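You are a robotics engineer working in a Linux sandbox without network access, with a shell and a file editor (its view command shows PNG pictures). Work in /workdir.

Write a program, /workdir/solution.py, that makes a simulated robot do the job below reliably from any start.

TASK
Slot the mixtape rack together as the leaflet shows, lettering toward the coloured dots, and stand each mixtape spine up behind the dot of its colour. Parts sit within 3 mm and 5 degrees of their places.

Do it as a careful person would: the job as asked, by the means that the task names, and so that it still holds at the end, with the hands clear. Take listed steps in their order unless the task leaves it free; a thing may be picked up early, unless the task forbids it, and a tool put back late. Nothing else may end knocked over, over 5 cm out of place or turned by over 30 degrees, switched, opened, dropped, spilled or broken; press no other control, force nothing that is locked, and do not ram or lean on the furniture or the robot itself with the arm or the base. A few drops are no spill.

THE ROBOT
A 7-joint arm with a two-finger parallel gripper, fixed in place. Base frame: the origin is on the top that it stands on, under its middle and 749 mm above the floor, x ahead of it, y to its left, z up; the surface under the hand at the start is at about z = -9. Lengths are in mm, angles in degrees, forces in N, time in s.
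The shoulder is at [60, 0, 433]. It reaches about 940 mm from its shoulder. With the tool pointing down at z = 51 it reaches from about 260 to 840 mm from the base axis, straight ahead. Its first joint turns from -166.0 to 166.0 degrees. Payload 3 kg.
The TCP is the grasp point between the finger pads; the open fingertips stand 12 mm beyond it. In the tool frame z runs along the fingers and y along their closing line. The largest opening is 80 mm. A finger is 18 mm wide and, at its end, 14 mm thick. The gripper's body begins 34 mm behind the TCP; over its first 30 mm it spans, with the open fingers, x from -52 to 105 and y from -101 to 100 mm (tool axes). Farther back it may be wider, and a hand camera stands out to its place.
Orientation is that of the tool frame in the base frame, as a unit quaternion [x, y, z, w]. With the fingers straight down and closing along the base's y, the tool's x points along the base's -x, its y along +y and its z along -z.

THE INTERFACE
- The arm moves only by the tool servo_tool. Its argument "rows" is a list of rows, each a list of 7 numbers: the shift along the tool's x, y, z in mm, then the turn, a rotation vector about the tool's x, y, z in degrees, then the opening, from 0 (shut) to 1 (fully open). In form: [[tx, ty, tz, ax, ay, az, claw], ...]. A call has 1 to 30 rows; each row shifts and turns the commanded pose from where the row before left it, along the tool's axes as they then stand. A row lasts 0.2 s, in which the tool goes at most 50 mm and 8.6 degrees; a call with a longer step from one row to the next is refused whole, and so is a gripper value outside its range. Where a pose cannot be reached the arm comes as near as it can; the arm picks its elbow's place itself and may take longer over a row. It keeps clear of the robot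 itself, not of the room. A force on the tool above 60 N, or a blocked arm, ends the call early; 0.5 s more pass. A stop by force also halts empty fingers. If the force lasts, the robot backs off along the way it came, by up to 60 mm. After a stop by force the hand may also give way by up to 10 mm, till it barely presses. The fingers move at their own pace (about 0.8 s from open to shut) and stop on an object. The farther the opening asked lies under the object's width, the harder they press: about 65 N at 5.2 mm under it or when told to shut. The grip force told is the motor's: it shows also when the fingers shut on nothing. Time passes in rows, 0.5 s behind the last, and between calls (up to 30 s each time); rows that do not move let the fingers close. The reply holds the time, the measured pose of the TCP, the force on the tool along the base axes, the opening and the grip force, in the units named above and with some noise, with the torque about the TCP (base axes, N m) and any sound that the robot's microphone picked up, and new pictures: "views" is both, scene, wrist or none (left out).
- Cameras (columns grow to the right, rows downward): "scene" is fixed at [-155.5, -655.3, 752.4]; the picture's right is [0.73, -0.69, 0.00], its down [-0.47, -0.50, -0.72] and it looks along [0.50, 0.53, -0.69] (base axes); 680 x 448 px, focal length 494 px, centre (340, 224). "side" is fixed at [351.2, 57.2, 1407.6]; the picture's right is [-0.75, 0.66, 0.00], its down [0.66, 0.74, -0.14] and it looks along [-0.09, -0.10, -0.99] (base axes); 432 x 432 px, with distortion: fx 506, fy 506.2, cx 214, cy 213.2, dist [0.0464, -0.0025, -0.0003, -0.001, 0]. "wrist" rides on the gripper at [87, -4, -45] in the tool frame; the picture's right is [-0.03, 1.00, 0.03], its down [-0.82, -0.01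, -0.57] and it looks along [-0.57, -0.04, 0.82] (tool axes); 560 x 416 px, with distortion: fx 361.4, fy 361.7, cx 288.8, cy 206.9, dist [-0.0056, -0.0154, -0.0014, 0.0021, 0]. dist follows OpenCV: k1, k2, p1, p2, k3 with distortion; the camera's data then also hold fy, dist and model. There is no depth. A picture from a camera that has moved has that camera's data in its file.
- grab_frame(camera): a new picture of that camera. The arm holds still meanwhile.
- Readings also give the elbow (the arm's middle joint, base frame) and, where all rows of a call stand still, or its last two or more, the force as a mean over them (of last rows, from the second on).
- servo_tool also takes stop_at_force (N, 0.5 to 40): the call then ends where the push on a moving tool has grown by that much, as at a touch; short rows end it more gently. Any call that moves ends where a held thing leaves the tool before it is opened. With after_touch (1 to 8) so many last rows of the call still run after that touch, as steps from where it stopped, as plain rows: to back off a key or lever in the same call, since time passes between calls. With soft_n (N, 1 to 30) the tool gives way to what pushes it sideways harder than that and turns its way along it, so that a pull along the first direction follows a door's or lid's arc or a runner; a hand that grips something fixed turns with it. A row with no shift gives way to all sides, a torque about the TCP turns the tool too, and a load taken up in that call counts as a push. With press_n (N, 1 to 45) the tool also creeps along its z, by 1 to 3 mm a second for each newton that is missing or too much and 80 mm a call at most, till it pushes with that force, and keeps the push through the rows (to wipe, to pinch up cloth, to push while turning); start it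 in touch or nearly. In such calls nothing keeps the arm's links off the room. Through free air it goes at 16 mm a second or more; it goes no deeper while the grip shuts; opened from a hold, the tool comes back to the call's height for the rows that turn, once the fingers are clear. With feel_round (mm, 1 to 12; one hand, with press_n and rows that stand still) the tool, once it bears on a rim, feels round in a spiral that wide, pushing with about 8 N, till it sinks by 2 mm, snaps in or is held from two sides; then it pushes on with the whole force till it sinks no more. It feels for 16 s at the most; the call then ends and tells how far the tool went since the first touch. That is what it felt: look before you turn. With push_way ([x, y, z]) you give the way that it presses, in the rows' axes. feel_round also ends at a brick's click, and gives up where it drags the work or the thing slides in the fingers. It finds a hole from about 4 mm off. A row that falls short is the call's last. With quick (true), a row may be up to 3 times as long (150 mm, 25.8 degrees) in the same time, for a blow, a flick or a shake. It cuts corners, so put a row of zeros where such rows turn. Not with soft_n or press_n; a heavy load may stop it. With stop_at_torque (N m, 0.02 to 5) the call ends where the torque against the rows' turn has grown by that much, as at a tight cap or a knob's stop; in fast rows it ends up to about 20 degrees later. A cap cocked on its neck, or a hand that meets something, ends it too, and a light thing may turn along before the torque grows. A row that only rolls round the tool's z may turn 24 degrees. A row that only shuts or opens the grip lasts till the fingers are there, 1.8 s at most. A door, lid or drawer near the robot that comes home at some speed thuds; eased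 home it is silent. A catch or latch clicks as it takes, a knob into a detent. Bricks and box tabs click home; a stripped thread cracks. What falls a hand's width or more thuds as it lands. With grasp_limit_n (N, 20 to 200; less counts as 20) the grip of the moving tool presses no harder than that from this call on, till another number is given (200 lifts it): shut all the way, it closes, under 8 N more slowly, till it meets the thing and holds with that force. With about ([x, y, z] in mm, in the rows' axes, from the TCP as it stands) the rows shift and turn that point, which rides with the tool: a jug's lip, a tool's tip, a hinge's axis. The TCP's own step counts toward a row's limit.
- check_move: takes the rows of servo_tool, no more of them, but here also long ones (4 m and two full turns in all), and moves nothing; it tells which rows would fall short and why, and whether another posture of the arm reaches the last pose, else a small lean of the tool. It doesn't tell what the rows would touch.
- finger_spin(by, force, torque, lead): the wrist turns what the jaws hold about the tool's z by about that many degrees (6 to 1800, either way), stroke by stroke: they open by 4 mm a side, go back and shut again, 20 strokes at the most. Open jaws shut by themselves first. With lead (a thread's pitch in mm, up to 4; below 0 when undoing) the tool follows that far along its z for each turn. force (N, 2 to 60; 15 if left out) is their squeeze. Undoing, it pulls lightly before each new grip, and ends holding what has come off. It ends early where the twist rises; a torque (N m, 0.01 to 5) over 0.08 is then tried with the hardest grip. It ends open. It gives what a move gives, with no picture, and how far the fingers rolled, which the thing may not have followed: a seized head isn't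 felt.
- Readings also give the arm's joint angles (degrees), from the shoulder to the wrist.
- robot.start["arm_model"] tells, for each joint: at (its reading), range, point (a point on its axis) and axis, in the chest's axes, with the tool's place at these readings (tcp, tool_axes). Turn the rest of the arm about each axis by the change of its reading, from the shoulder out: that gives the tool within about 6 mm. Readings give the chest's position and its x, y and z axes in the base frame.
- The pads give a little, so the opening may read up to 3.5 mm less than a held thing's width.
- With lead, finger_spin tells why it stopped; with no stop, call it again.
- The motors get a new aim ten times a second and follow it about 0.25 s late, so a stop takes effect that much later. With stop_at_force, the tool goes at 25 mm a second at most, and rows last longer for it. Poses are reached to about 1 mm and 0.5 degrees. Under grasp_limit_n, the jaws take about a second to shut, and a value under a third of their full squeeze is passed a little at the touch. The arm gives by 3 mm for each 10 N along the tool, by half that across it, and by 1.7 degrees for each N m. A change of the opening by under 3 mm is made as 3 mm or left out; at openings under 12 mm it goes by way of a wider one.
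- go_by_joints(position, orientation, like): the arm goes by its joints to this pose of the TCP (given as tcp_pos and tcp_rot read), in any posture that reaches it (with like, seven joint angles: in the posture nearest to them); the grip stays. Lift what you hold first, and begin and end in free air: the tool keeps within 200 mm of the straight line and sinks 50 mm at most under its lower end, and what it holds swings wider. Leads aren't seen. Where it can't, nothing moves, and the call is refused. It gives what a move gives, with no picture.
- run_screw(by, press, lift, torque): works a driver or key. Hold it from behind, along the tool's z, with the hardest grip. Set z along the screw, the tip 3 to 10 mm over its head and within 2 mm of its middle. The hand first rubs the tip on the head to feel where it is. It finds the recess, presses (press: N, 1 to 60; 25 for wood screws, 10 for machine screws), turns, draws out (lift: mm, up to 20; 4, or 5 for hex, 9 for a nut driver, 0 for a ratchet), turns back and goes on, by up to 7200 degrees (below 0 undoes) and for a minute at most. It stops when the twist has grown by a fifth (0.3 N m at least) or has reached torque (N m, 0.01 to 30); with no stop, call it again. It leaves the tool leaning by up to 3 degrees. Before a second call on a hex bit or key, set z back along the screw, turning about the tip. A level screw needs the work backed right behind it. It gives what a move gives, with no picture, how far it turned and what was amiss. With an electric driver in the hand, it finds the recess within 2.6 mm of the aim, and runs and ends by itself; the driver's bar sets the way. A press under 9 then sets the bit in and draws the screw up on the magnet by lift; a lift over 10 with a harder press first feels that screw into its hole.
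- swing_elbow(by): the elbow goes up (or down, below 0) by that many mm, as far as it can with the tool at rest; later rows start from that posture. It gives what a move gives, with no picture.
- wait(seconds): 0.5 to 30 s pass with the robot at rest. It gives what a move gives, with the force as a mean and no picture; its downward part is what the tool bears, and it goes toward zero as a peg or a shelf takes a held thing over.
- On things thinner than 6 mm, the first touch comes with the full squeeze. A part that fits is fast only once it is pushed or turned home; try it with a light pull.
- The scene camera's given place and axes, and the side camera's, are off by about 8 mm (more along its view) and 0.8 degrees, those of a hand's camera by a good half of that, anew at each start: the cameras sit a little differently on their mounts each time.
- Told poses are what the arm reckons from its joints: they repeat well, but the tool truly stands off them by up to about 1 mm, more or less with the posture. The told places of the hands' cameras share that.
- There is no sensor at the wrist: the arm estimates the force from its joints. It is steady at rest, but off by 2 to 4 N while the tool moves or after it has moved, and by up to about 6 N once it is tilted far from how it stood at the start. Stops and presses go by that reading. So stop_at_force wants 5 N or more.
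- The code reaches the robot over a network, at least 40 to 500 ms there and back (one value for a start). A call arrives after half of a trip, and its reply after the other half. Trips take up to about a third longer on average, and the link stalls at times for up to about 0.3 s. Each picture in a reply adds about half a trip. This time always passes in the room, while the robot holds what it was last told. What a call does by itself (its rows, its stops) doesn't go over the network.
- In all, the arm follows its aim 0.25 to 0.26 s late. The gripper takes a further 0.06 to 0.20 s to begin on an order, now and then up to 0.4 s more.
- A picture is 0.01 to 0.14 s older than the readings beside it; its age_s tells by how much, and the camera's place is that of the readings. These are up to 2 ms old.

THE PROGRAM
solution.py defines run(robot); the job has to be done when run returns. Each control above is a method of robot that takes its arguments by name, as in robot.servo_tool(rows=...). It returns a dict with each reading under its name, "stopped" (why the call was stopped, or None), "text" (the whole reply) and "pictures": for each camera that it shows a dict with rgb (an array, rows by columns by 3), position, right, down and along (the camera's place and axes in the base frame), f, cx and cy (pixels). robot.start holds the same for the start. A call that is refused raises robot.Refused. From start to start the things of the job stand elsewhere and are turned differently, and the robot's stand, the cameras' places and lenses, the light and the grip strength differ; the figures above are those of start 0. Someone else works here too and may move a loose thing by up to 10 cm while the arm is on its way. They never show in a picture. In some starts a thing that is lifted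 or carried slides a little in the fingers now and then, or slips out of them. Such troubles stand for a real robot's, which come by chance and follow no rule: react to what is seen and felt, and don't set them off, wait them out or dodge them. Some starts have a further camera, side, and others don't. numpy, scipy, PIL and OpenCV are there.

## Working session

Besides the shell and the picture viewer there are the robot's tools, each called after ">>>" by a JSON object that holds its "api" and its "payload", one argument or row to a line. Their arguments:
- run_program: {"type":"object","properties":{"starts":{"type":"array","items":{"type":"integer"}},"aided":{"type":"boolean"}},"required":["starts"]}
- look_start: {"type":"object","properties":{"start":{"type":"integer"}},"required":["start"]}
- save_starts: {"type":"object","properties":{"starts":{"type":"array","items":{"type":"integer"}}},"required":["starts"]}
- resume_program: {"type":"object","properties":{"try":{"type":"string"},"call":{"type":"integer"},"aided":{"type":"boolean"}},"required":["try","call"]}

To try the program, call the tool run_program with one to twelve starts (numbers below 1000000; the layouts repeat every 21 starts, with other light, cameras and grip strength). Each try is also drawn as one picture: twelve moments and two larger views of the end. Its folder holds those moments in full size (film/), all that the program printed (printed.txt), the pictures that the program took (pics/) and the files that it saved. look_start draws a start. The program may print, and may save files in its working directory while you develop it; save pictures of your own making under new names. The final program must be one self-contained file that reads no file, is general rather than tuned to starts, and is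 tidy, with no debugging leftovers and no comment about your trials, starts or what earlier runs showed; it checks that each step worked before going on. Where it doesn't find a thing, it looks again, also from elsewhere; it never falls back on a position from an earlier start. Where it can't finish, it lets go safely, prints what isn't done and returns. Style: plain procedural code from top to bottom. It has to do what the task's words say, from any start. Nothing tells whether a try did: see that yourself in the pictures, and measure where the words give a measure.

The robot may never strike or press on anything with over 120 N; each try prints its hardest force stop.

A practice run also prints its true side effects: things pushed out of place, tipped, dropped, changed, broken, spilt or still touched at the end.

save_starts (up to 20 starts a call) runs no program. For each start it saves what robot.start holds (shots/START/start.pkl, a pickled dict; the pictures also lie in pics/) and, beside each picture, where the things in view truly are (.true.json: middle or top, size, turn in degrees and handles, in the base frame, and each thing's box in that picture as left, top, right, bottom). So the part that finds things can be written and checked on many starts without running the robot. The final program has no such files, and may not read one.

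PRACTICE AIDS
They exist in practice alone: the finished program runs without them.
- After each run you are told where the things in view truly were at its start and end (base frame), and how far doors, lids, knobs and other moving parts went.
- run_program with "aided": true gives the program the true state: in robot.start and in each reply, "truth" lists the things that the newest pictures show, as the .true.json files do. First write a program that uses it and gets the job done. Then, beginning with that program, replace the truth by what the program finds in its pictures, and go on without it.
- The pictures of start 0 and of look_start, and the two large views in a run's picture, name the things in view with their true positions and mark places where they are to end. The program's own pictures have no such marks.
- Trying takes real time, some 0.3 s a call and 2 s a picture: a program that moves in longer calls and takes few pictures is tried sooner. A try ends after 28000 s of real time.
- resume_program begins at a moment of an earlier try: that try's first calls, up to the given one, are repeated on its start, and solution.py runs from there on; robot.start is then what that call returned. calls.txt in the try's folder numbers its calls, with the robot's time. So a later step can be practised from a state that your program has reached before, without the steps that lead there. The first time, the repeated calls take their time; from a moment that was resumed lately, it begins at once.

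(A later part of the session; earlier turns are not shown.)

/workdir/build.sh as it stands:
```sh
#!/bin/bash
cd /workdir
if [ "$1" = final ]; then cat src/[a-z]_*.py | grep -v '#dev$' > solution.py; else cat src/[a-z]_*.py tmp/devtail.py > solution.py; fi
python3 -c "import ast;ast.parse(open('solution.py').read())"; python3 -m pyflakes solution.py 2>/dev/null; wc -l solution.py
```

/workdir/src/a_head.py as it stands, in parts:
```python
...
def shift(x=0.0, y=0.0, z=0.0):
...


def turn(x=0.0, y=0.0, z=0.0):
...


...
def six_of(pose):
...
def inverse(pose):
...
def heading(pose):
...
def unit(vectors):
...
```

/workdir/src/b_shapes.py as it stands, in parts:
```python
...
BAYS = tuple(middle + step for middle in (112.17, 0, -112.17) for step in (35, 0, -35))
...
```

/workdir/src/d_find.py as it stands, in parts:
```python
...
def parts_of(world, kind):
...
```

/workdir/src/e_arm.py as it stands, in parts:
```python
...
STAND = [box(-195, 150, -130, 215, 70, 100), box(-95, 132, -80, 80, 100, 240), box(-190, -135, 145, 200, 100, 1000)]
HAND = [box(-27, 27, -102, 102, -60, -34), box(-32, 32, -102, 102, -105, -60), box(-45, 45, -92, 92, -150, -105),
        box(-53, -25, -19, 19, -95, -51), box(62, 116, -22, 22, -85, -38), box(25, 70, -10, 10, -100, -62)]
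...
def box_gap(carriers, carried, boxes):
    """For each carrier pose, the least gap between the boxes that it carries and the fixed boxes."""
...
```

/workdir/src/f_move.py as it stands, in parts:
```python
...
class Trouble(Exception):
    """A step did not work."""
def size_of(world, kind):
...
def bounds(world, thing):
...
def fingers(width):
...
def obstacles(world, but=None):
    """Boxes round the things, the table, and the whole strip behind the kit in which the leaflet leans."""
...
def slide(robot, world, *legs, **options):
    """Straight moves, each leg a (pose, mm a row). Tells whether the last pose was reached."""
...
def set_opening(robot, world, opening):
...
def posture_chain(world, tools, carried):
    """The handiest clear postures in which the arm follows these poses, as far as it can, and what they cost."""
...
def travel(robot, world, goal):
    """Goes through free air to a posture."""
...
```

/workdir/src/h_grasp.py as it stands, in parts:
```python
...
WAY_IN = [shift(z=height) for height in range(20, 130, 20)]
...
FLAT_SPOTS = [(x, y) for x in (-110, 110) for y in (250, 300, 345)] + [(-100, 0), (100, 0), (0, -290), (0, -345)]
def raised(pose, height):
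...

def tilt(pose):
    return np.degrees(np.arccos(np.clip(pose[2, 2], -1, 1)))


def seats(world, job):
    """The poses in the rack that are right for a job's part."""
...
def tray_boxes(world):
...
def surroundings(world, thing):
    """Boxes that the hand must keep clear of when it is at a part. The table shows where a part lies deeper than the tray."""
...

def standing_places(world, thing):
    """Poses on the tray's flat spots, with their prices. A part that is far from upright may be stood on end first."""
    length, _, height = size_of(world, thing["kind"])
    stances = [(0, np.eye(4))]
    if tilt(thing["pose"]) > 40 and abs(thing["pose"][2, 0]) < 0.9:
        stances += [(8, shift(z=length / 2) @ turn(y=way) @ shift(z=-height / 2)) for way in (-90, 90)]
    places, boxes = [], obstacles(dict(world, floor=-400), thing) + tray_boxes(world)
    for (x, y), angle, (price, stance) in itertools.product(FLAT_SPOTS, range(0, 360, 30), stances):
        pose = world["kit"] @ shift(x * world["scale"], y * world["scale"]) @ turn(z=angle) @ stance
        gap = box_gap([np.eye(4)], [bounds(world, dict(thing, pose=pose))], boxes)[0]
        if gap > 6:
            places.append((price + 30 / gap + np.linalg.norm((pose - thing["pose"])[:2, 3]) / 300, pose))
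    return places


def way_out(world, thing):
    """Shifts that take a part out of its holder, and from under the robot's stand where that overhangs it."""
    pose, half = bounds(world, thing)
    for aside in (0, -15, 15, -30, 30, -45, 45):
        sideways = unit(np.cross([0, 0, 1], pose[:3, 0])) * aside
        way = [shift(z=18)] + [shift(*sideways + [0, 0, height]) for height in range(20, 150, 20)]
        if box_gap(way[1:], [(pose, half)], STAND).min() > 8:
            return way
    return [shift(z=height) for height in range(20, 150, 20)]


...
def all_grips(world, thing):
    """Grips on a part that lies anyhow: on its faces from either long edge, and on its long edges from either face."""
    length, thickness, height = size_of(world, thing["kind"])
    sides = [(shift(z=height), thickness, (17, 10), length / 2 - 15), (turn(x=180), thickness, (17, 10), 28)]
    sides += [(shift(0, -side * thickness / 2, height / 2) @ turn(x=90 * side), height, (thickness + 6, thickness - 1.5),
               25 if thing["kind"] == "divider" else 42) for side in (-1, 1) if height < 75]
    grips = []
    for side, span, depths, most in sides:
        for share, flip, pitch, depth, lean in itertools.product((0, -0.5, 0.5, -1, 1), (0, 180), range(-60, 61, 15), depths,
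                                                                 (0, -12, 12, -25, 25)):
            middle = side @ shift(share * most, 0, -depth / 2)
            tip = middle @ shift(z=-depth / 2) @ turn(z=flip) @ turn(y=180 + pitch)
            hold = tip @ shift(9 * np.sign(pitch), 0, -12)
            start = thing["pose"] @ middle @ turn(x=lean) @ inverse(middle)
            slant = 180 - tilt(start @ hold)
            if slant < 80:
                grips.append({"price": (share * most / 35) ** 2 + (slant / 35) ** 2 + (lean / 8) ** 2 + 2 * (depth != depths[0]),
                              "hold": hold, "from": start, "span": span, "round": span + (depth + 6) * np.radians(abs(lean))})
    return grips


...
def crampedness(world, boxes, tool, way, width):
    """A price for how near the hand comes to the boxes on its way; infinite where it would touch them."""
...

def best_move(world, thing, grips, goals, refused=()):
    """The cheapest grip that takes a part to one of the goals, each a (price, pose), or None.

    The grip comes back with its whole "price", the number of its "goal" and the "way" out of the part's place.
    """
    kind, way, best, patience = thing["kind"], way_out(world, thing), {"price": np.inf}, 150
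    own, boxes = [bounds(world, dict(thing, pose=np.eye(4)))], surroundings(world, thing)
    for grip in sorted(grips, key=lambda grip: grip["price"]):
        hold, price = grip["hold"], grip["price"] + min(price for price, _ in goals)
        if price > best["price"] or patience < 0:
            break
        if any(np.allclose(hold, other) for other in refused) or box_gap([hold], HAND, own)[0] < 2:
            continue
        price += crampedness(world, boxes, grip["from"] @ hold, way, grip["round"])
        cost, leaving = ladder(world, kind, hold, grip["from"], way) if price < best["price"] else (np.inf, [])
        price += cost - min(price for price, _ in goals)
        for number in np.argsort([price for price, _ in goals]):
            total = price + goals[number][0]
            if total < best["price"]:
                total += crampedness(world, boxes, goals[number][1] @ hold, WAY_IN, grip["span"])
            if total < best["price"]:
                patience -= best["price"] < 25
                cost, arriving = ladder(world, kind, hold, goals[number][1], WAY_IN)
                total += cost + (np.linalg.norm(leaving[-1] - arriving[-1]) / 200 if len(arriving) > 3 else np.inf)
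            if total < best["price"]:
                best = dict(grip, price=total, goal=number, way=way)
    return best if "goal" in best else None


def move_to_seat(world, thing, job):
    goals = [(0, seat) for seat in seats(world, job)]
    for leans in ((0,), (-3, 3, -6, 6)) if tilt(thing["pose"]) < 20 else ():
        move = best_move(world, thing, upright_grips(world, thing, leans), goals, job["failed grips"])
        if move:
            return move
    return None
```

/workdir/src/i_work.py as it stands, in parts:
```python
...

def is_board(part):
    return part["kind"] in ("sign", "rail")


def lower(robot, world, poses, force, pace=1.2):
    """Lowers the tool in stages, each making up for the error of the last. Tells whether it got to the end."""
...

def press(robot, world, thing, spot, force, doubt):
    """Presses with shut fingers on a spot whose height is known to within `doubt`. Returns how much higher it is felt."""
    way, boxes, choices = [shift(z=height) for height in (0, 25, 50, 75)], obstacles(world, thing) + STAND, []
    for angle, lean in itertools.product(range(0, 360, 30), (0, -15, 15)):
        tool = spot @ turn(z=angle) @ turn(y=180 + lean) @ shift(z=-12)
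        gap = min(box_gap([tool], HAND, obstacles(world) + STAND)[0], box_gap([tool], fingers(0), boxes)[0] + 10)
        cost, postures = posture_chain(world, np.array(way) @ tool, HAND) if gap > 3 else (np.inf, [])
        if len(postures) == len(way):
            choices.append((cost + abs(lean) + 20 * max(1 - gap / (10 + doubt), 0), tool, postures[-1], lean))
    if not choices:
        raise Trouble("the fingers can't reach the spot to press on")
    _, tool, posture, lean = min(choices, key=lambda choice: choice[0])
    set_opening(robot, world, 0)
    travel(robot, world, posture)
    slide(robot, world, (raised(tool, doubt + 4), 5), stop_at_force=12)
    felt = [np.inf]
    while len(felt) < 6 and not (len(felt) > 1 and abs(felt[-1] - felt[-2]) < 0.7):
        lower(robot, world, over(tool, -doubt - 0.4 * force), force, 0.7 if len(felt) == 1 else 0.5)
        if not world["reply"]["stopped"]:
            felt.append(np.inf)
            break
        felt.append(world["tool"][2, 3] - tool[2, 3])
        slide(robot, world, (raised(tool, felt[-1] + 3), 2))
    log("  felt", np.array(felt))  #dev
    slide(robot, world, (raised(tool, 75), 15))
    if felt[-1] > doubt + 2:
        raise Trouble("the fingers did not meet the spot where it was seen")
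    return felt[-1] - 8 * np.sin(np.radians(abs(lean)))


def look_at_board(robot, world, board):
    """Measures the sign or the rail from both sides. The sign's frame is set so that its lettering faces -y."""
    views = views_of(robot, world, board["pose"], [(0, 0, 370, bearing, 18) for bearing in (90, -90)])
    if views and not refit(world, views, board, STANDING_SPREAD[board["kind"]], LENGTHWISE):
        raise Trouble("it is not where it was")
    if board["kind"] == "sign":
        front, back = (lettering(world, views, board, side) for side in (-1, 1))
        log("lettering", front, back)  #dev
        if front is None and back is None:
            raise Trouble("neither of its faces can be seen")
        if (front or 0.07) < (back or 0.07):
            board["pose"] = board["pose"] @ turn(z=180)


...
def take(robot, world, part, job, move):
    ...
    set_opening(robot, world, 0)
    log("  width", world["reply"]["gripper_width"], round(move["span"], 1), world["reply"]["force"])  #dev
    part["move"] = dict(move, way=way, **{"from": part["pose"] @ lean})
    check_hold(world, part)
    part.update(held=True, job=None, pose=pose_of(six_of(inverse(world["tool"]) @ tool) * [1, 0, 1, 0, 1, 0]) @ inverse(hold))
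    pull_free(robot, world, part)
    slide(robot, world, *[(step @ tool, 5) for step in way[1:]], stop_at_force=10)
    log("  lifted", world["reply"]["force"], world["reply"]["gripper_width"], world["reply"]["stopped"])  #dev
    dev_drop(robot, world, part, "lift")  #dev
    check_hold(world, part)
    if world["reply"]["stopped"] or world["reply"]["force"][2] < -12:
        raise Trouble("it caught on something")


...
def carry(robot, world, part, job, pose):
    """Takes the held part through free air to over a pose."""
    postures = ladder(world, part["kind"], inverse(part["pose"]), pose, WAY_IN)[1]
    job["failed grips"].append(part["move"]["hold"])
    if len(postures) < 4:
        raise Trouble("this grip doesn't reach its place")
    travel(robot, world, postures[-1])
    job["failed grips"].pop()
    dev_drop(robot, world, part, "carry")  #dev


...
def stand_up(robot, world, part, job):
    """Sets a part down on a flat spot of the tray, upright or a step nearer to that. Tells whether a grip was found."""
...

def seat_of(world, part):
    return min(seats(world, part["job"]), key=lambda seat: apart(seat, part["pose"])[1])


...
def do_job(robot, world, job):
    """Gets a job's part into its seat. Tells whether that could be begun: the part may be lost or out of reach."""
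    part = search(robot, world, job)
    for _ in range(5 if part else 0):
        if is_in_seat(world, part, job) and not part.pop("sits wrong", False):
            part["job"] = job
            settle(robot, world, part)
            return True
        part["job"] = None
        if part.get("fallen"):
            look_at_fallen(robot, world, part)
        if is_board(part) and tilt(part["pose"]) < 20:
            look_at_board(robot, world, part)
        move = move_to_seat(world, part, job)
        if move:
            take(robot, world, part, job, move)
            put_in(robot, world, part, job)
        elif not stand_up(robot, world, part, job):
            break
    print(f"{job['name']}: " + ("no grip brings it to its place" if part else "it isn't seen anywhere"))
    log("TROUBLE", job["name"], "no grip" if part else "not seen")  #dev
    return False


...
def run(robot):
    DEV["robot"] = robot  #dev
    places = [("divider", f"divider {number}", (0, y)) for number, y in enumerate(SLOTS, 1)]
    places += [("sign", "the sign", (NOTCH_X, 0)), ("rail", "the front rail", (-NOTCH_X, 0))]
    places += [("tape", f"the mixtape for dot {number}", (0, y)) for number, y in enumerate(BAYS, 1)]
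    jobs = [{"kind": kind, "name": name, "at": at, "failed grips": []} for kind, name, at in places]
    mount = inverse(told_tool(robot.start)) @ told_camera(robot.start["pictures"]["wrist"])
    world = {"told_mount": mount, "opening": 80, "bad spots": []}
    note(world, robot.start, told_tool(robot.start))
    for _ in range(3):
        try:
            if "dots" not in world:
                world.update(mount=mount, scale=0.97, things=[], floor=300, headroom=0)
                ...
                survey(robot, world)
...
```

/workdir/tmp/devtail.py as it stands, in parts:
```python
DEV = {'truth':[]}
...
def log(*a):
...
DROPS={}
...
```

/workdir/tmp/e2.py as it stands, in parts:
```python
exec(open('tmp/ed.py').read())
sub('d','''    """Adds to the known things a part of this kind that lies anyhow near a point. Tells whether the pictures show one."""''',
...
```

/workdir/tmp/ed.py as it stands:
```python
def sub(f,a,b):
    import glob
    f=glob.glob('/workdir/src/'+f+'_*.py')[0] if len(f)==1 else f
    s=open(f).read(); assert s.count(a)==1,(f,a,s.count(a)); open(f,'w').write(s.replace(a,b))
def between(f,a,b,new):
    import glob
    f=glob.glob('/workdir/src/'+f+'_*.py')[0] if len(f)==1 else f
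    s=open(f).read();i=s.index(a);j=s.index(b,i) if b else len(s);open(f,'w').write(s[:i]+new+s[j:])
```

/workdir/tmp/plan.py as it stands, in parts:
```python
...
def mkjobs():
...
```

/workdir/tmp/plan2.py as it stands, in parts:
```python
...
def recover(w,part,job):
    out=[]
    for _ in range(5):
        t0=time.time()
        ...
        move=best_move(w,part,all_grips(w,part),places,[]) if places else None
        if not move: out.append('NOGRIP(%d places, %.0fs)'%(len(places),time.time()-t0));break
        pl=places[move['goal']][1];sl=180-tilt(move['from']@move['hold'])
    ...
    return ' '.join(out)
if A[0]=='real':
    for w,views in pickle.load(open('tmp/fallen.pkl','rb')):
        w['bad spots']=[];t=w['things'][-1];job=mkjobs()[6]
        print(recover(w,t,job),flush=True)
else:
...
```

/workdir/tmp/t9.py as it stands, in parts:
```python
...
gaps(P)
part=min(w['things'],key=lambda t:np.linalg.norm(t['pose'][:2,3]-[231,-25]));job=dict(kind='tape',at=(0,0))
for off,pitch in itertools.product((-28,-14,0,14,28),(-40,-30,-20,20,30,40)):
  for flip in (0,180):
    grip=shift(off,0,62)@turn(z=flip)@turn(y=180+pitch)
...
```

```bash
cd /workdir && cat > tmp/e3.py <<'E'
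exec(open('tmp/ed.py').read())
between('i','def press(','def look_at_board(','''def hover(robot, world, thing, spot, doubt, stroke=(0, 0, 0)):
    """Brings the shut fingers over a spot, with room for a stroke from there. Returns the tool's pose at the spot."""
    stroke = [shift(*part) for part in np.linspace(stroke, 0, int(np.linalg.norm(stroke) // 25) + 1)]
    way, boxes, choices = np.array(stroke + [shift(z=height) for height in (25, 50, 75)]), surroundings(world, thing), []
    for angle, lean in itertools.product(range(0, 360, 30), (0, -15, 15)):
        tool = raised(spot @ turn(z=angle) @ turn(y=180 + lean) @ shift(z=-12), 8 * np.sin(np.radians(abs(lean))))
        gap = min(box_gap(way @ tool, HAND, boxes + [bounds(world, thing)]).min(), box_gap(way @ tool, fingers(0), boxes).min() + 10)
        cost, postures = posture_chain(world, way @ tool, HAND) if gap > 3 else (np.inf, [])
        if len(postures) == len(way):
            choices.append((cost + abs(lean) + 20 * max(1 - gap / (10 + doubt), 0), tool, postures[-1]))
    if not choices:
        raise Trouble("the fingers can't reach the spot to press on")
    _, tool, posture = min(choices, key=lambda choice: choice[0])
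    set_opening(robot, world, 0)
    travel(robot, world, posture)
    slide(robot, world, (raised(tool, doubt + 4), 5), stop_at_force=12)
    return tool


def press(robot, world, thing, spot, force, doubt):
    """Presses with shut fingers on a spot whose height is known to within `doubt`. Returns how much higher it is felt."""
    tool, felt = hover(robot, world, thing, spot, doubt), [np.inf]
    while len(felt) < 6 and not (len(felt) > 1 and abs(felt[-1] - felt[-2]) < 0.7):
        lower(robot, world, [raised(tool, -doubt - 0.4 * force)], force, 0.7 if len(felt) == 1 else 0.5)
        if not world["reply"]["stopped"]:
            felt.append(np.inf)
            break
        felt.append(world["tool"][2, 3] - tool[2, 3])
        slide(robot, world, (raised(tool, felt[-1] + 3), 2))
    log("  felt", np.array(felt))  #dev
    slide(robot, world, (raised(tool, 75), 15))
    if felt[-1] > doubt + 2:
        raise Trouble("the fingers did not meet the spot where it was seen")
    return felt[-1]


''')
sub('i','''def seat_of(''','''def drag_free(robot, world, part, job):
    """Draws a flat part by a fingertip to where the hand has room for a grip. Tells whether there is such a place."""
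    stroke = freeing_stroke(world, part, job["failed strokes"])
    if stroke is None:
        return False
    job["failed strokes"].append(stroke)
    pose, half = bounds(world, part)
    tool = hover(robot, world, part, raised(shift(*pose[:3, 3]), half[1] / abs(pose[2, 1])), 6, stroke)
    lower(robot, world, [raised(tool, -5)], 6, 0.7)
    world["aim"] = tool = world["tool"]
    slide(robot, world, (shift(*stroke) @ tool, 4.5), press_n=7, push_way=(-tool[2, :3]).tolist())
    log("  dragged", stroke, (world["tool"] - tool)[:3, 3], world["reply"]["stopped"], world["reply"]["force"])  #dev
    part["pose"] = shift(*(world["tool"] - tool)[:3, 3]) @ part["pose"]
    job["failed grips"], world["aim"] = [], world["tool"]
    slide(robot, world, (raised(world["aim"], 75), 10))
    return True


def seat_of(''')
sub('i','''        elif not stand_up(robot, world, part, job):''','''        elif not (stand_up(robot, world, part, job) or drag_free(robot, world, part, job)):''')
sub('i','range(5 if part else 0)','range(8 if part else 0)')
sub('i','''"failed grips": []} for''','''"failed grips": [], "failed strokes": []} for''')
sub('h','''(thickness + 6, thickness - 1.5),''','''(thickness + 6, thickness - 1.5, 7),''')
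sub('h','''2 * (depth != depths[0])''','''2 * depths.index(depth) ** 2''')
sub('h','''def move_to_seat(''','''def freeing_stroke(world, thing, tried):
    """The shift by which a part that lies flat is best drawn to where a grip across it has room, or None."""
    pose, half = bounds(world, thing)
    if abs(pose[2, 1]) < 0.85 or is_board(thing):
        return None
    boxes, choices = surroundings(world, thing), []
    holds = [shift(*pose[:3, 3] + [0, 0, 14 - half[1]]) @ turn(z=heading(pose) + flip) @ turn(y=180) for flip in (0, 180)]
    for angle, distance in itertools.product(range(0, 360, 15), (30, 55, 80, 105, 130)):
        stroke = (world["kit"] @ turn(z=angle))[:3, 0] * distance
        way = [shift(*part) for part in np.linspace(0, stroke, 8)]
        gaps, steps = (box_gap(way, [(raised(pose, 2), half)], some)
                       for some in (obstacles(dict(world, floor=-400), thing), tray_boxes(world)))
        if gaps.min() > min(gaps[0], 8) - 1:
            price = distance / 60 + 3 * (steps.min() < min(steps[0], 0) - 1) + 4 * sum(unit(other) @ unit(stroke) > 0.9 for other in tried)
            choices.append((price + min(crampedness(world, boxes, way[-1] @ hold, WAY_IN, 80) for hold in holds), stroke))
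    price, stroke = min(choices, key=lambda choice: choice[0], default=(np.inf, None))
    return stroke if price < 14 else None


def move_to_seat(''')
sub('i','''def is_board(part):
    return part["kind"] in ("sign", "rail")


''','')
sub('h','''def tilt(''','''def is_board(part):
    return part["kind"] in ("sign", "rail")


def tilt(''')
sub('tmp/plan2.py','''        if not move: out''','''        if not move and (st:=freeing_stroke(w,part,[])) is not None:
            out.append('DRAG%s'%(st@w['kit'][:3,:2]).round());part['pose']=shift(*st)@part['pose'];continue
        if not move and kind=='tape' and 'DEFER' not in out:
            out.append('DEFER');free=[b for b in BAYS if b!=job['at'][1] and not any(t.get('job') and t['job']['at'][1]==b for t in parts_of(w,'tape'))]
            for t,b in zip([t for t in parts_of(w,'tape') if t is not part and not t.get('job')],free): t.update(job=job,pose=seats(w,dict(job,at=(0,b)))[0])
            continue
        if not move: out''')
sub('tmp/plan2.py','range(5)','range(8)')
sub('tmp/plan2.py',"if A[0]=='real':\n","kind='tape'\nif A[0]=='real':\n")
sub('tmp/plan2.py',"job=mkjobs()[6]\n","job=[j for j in mkjobs()[6:] if not any(t.get('job') and t['job']['at']==j['at'] for t in parts_of(w,'tape'))][0]\n")
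E
python3 tmp/e3.py; ./build.sh; (timeout 500 python3 tmp/plan2.py real > tmp/p1.txt 2>&1; timeout 300 python3 tmp/plan2.py divider 4 6 7 8 9 10 >> tmp/p1.txt 2>&1 ) & timeout 550 python3 tmp/plan2.py tape 7 9 11 12 13 14 15 17 18 19 20 > tmp/p2.txt 2>&1; wait; cat tmp/p1.txt tmp/p2.txt
```

```text
1891 solution.py
DRAG[ -0. -80.] [4s span66 slant0 t14/2p9 tilt90 at [-120.  310.]] [4s span16 slant45 t9/2p4 tilt0 at [-103.  281.]] t8/1p1 SEAT
[2s span68 slant21 t16/2p6 tilt90 at [  17. -254.]] [1s span17 slant30 t3/2p6 tilt0 at [   0. -284.]] t6/2p1 SEAT
[1s span68 slant30 t26/2p6 tilt90 at [-107.  257.]] DEFER NOGRIP(36 places, 3s)
4 2 17 438 [ 230. -611.] DRAG[40. 69.] [2s span61 slant0 d13/2p9 tilt90 at [-94. 272.]] [2s span8 slant45 d7/2p4 tilt0 at [-109.  298.]] d4/1p1 SEAT
6 2 -78 260 [227. 144.] NOGRIP(172 places, 1s)
7 3 3 453 [393. 228.] [6s span58 slant0 d13/2p9 tilt90 at [-90. 303.]] [5s span8 slant75 d11/2p2 tilt0 at [105. 285.]] d2/1p0 SEAT
8 3 -15 298 [277.  25.] [7s span59 slant30 d17/2p6 tilt90 at [-106.  319.]] NOGRIP(14 places, 7s)
9 2 -28 269 [273.  44.] NOGRIP(174 places, 1s)
10 2 -127 312 [ 390. -590.] [2s span60 slant15 d12/2p7 tilt90 at [-93. 313.]] NOGRIP(14 places, 8s)
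7 13 29 -263 [ 244. -488.] [7s span67 slant0 t21/2p9 tilt90 at [ -17. -247.]] [2s span16 slant30 t7/2p6 tilt0 at [-105.  238.]] t15/3p4 SEAT
9 12 44 -244 [ 457. -379.] DEFER [3s span70 slant30 t16/2p6 tilt90 at [   0. -254.]] [1s span17 slant45 t4/2p4 tilt0 at [   0. -289.]] t1/2p0 SEAT
11 9 122 -118 [ 412. -549.] DEFER NOGRIP(214 places, 1s)
12 9 -37 -407 [ 278. -577.] [5s span65 slant15 t14/2p7 tilt90 at [-103.  355.]] DEFER NOGRIP(38 places, 7s)
13 7 -96 -439 [972. 224.] DRAG[30. -0.] DRAG[30. -0.] DRAG[30. -0.] DRAG[30. -0.] DRAG[30. -0.] DRAG[-30.   0.] DRAG[30. -0.] DRAG[-30.   0.]
14 10 -66 -362 [ 320. -403.] [2s span69 slant15 t15/2p7 tilt90 at [-108.  260.]] [1s span17 slant30 t4/2p6 tilt0 at [-108.  294.]] t6/2p1 SEAT
15 9 43 -543 [ 150. -697.] [4s span69 slant15 t15/2p7 tilt90 at [-109.  262.]] [1s span17 slant30 t4/2p6 tilt0 at [-109.  297.]] t24/1p1F SEAT
17 6 71 -425 [ 362. -552.] [4s span67 slant0 t16/2p9 tilt90 at [-88. 257.]] [1s span16 slant30 t6/1p6 tilt0 at [-105.  285.]] t25/1p2F SEAT
18 14 33 -259 [ 354. -458.] [5s span66 slant0 t14/2p9 tilt90 at [ -17. -299.]] [1s span16 slant30 t3/2p6 tilt0 at [   0. -275.]] t1/1p0 SEAT
19 8 89 -465 [ 542. -561.] DRAG[-39. -39.] [3s span68 slant15 t18/2p7 tilt90 at [135. 350.]] [9s span16 slant30 t15/2p6 tilt0 at [106. 289.]] t8/2p1 SEAT
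20 11 -140 -181 [419. -49.] [7s span67 slant15 t14/3p7 tilt90 at [-89. 259.]] [1s span16 slant30 t5/2p6 tilt0 at [-106.  241.]] t3/1p0 SEAT
```

```bash
cd /workdir && cat > tmp/e4.py <<'E'
exec(open('tmp/ed.py').read())
between('h','def standing_places(','def way_out(','''def standing_places(world, thing):
    """Poses on the tray's flat spots, with their prices.

    A part that is far from upright may be stood on end first, if a slanting grip on its top edge can follow there.
    """
    length, thickness, height = size_of(world, thing["kind"])
    ends = (0, -1, 1) if tilt(thing["pose"]) > 40 and not is_board(thing) else (0,)
    places, boxes = [], obstacles(dict(world, floor=-400), thing) + tray_boxes(world) + STAND
    for (x, y), angle, end in itertools.product(FLAT_SPOTS, range(0, 360, 30), ends):
        stance = shift(z=length / 2) @ turn(y=-90 * end) @ shift(z=-height / 2) if end else np.eye(4)
        pose = world["kit"] @ shift(x * world["scale"], y * world["scale"]) @ turn(z=angle) @ stance
        gap = box_gap([np.eye(4)], [bounds(world, dict(thing, pose=pose))], boxes)[0]
        price = 30 / gap + np.linalg.norm((pose - thing["pose"])[:2, 3]) / 300 if gap > 6 else np.inf
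        if end and gap > 6:
            tool = pose @ shift(end * (length / 2 - 20), 0, height - 5) @ turn(y=180 + 45 * end)
            price += 6 + rough_price(world, surroundings(world, thing), tool, thickness)
        if price < np.inf:
            places.append((price, pose))
    return places


''')
sub('h','''def best_move(''','''def rough_price(world, boxes, tool, width):
    """About what it would cost to grip at a pose of the tool, or at the same with the fingers swapped."""
    prices = [(crampedness(world, boxes, one, WAY_IN, width), one) for one in (tool, tool @ turn(z=180))]
    return min((price + posture_chain(world, [one], HAND)[0] for price, one in prices if price < np.inf), default=np.inf)


def best_move(''')
between('h','''    holds = [shift(*pose[:3, 3] + [0, 0, 14''','def move_to_seat(','''    tool = shift(*pose[:3, 3] + [0, 0, 14 - half[1]]) @ turn(z=heading(pose)) @ turn(y=180)
    for angle, distance in itertools.product(range(0, 360, 15), (30, 55, 80, 105, 130)):
        stroke = (world["kit"] @ turn(z=angle))[:3, 0] * distance
        way = [shift(*part) for part in np.linspace(0, stroke, 8)]
        gaps, steps = (box_gap(way, [(raised(pose, 2), half)], some)
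                       for some in (obstacles(dict(world, floor=-400), thing), tray_boxes(world)))
        if gaps.min() > min(gaps[0], 8) - 1:
            price = distance / 60 + 3 * (steps.min() < min(steps[0], 0) - 1) + rough_price(world, boxes, way[-1] @ tool, 80)
            choices.append((price + 6 * sum(unit(other) @ unit(stroke) > 0.9 for other in tried), stroke))
    price, stroke = min(choices, key=lambda choice: choice[0], default=(np.inf, None))
    return stroke if price < 18 else None


''')
sub('h','range(-60, 61, 15), depths','range(-75, 76, 15), depths')
E
python3 tmp/e4.py; ./build.sh; (timeout 500 python3 tmp/plan2.py real > tmp/p1.txt 2>&1; timeout 400 python3 tmp/plan2.py divider 4 6 7 8 9 10 >> tmp/p1.txt 2>&1 ) & timeout 550 python3 tmp/plan2.py tape 7 9 11 12 13 14 15 17 18 19 20 > tmp/p2.txt 2>&1; wait; cat tmp/p1.txt tmp/p2.txt
```

```text
1903 solution.py
DRAG[ 21. -77.] [5s span66 slant0 t14/2p9 tilt90 at [-120.  310.]] [10s span16 slant45 t9/2p4 tilt0 at [-103.  281.]] t8/1p1 SEAT
[2s span68 slant21 t14/2p6 tilt90 at [  17. -254.]] [2s span17 slant30 t3/2p6 tilt0 at [   0. -284.]] t6/2p1 SEAT
[1s span68 slant30 t34/2p6 tilt90 at [140. 334.]] [6s span16 slant15 t6/2p8 tilt0 at [107. 291.]] t11/3p0F SEAT
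4 2 17 438 [ 230. -611.] DRAG[40. 69.] [3s span61 slant0 d12/2p9 tilt90 at [-94. 222.]] [3s span8 slant45 d6/1p4 tilt0 at [-109.  298.]] d4/1p1 SEAT
6 2 -78 260 [227. 144.] NOGRIP(80 places, 1s)
7 3 3 453 [393. 228.] [5s span58 slant0 d11/2p9 tilt90 at [-90. 303.]] [6s span58 slant60 d11/1p6 tilt90 at [-105.  256.]] [5s span58 slant60 d11/1p6 tilt90 at [-105.  256.]] [5s span58 slant60 d11/1p6 tilt90 at [-105.  256.]] [5s span58 slant60 d11/1p6 tilt90 at [-105.  256.]] [5s span58 slant60 d11/1p6 tilt90 at [-105.  256.]] [5s span58 slant60 d11/1p6 tilt90 at [-105.  256.]] [5s span58 slant60 d11/1p6 tilt90 at [-105.  256.]]
8 3 -15 298 [277.  25.] [6s span59 slant30 d17/2p6 tilt90 at [-132.  348.]] [5s span8 slant60 d9/1p3 tilt0 at [-96.   0.]] d5/1p2 SEAT
9 2 -28 269 [273.  44.] NOGRIP(96 places, 2s)
10 2 -127 312 [ 390. -590.] [3s span60 slant15 d10/2p7 tilt90 at [108. 265.]] [2s span8 slant45 d6/1p4 tilt0 at [-108.  246.]] d2/1p0 SEAT
7 13 29 -263 [ 244. -488.] [5s span67 slant0 t20/2p9 tilt90 at [ -17. -247.]] [3s span16 slant15 t6/2p7 tilt0 at [-105.  238.]] t15/3p4 SEAT
9 12 44 -244 [ 457. -379.] DEFER [2s span70 slant30 t14/2p6 tilt90 at [   0. -254.]] [2s span17 slant45 t4/2p4 tilt0 at [   0. -289.]] t1/2p0 SEAT
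11 9 122 -118 [ 412. -549.] DEFER NOGRIP(108 places, 1s)
12 9 -37 -407 [ 278. -577.] [9s span65 slant30 t22/2p6 tilt90 at [   0. -290.]] [3s span16 slant15 t7/2p7 tilt0 at [103. 281.]] t4/2p1 SEAT
13 7 -96 -439 [972. 224.] DEFER NOGRIP(130 places, 2s)
14 10 -66 -362 [ 320. -403.] [2s span69 slant15 t13/2p7 tilt90 at [-108.  260.]] [3s span17 slant30 t4/2p6 tilt0 at [-108.  294.]] t6/2p1 SEAT
15 9 43 -543 [ 150. -697.] [3s span69 slant15 t13/2p7 tilt90 at [-109.  262.]] [2s span17 slant30 t4/2p6 tilt0 at [-109.  297.]] t24/1p1F SEAT
17 6 71 -425 [ 362. -552.] [3s span67 slant15 t14/2p7 tilt90 at [-105.  252.]] [2s span16 slant15 t4/2p8 tilt0 at [-105.  285.]] t25/1p2F SEAT
18 14 33 -259 [ 354. -458.] [4s span66 slant0 t13/2p9 tilt90 at [ -17. -246.]] [1s span16 slant30 t3/2p6 tilt0 at [   0. -275.]] t1/1p0 SEAT
19 8 89 -465 [ 542. -561.] DRAG[-39. -39.] [3s span68 slant15 t25/2p7LOW tilt90 at [123. 362.]] [6s span16 slant15 t7/2p7 tilt0 at [106. 289.]] t8/2p1 SEAT
20 11 -140 -181 [419. -49.] [6s span67 slant15 t14/3p7 tilt90 at [-96.  34.]] [6s span16 slant45 t7/3p4 tilt0 at [-106.  241.]] t3/1p0 SEAT
```

```bash
cd /workdir && grep -n "price += 6 + rough_price" src/h_grasp.py && cat > tmp/e5.py <<'E'
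exec(open('tmp/ed.py').read())
sub('h','price += 6 + rough_price(','price += 6 + 40 * (abs(thing["pose"][2, 0]) > 0.9) + rough_price(')
E
python3 tmp/e5.py; tail -22 tmp/devtail.py; sed -n '/^def do_job/,/^def rise/p' src/i_work.py
```

```text
69:            price += 6 + rough_price(world, surroundings(world, thing), tool, thickness)
    x={k:v for k,v in reply.items() if k not in DEV['robot'].start and k!='stops so far' and 'allow' not in k and 'mean' not in k and 'as much as' not in str(v)}
    if x: log('  !!',reply['time_s'],str(x)[:150],reply['tcp_pos'])

_run=run
def run(robot):
    import time
    t=time.time()
    try: _run(robot)
    except SystemError: print('gave up')
    r=robot.grab_frame(camera='scene')
    import pickle;pickle.dump(r.get('truth'),open('end.pkl','wb'));log('END real',round(time.time()-t),'cpu',round(time.process_time()))

DROPS={}
def dev_drop(robot,world,part,when):
    k=(part['kind'],when);DEV[k]=DEV.get(k,0)+1
    if (part['kind'],when,DEV[k]) in DROPS:
        d=DROPS[part['kind'],when,DEV[k]]
        A=world['aim'];g=shift(*world['kit'][:3,:3]@d[:3])@shift(*A[:3,3])@turn(*(A@part['pose'])[:3,:3]@d[3:])@shift(*-A[:3,3])@A
        slide(robot,world,(g,10));log('DROP',k);set_opening(robot,world,40);set_opening(robot,world,0)
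def dev_trouble():
    DEV['troubles']=DEV.get('troubles',0)+1
    if DEV['troubles']>9: raise SystemError
def do_job(robot, world, job):
    """Gets a job's part into its seat. Tells whether that could be begun: the part may be lost or out of reach."""
    part = search(robot, world, job)
    for _ in range(8 if part else 0):
        if is_in_seat(world, part, job) and not part.pop("sits wrong", False):
            part["job"] = job
            settle(robot, world, part)
            return True
        part["job"] = None
        if part.get("fallen"):
            look_at_fallen(robot, world, part)
        if is_board(part) and tilt(part["pose"]) < 20:
            look_at_board(robot, world, part)
        move = move_to_seat(world, part, job)
        if move:
            take(robot, world, part, job, move)
            put_in(robot, world, part, job)
        elif not (stand_up(robot, world, part, job) or drag_free(robot, world, part, job)):
            break
    print(f"{job['name']}: " + ("no grip brings it to its place" if part else "it isn't seen anywhere"))
    log("TROUBLE", job["name"], "no grip" if part else "not seen")  #dev
    return False


def rise(robot, world):
```

```bash
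cd /workdir && cat > tmp/e6.py <<'E'
exec(open('tmp/ed.py').read())
between('tmp/devtail.py','DROPS={}',None,'''DROPS={'tape':(2,6)}
def dev_drop(robot,world,part,job):
    k=part['kind'];seen=DEV.setdefault('jobs'+k,[])
    if job['name'] in seen: return
    seen.append(job['name'])
    if len(seen) in DROPS.get(k,()):
        rng=np.random.default_rng(int(abs(world['tool'][0,3])))
        A=world['aim'];P=A@part['pose'];d=(seats(world,job)[0]-P)[:3,3]*[1,1,0];d=unit(d)*min(np.linalg.norm(d),330)*rng.uniform(0.05,0.75)
        g=shift(*d+[0,0,15])@shift(*A[:3,3])@turn(*P[:3,:3]@(rng.uniform(-1,1,3)*[8,6,15 if k in('tape','divider') else 2]))@shift(*-A[:3,3])@A
        slide(robot,world,(g,10),stop_at_force=15);log('DROP',k,six_of(inverse(world['kit'])@world['tool']@part['pose']));set_opening(robot,world,40);set_opening(robot,world,0)
def dev_trouble():
    DEV['troubles']=DEV.get('troubles',0)+1
    if DEV['troubles']>9: raise SystemError
''')
sub('i','dev_drop(robot, world, part, "lift")','dev_drop(robot, world, part, job)')
sub('i','''    dev_drop(robot, world, part, "carry")  #dev
''','')
E
python3 tmp/e6.py; ./build.sh
```

```text
1905 solution.py
```

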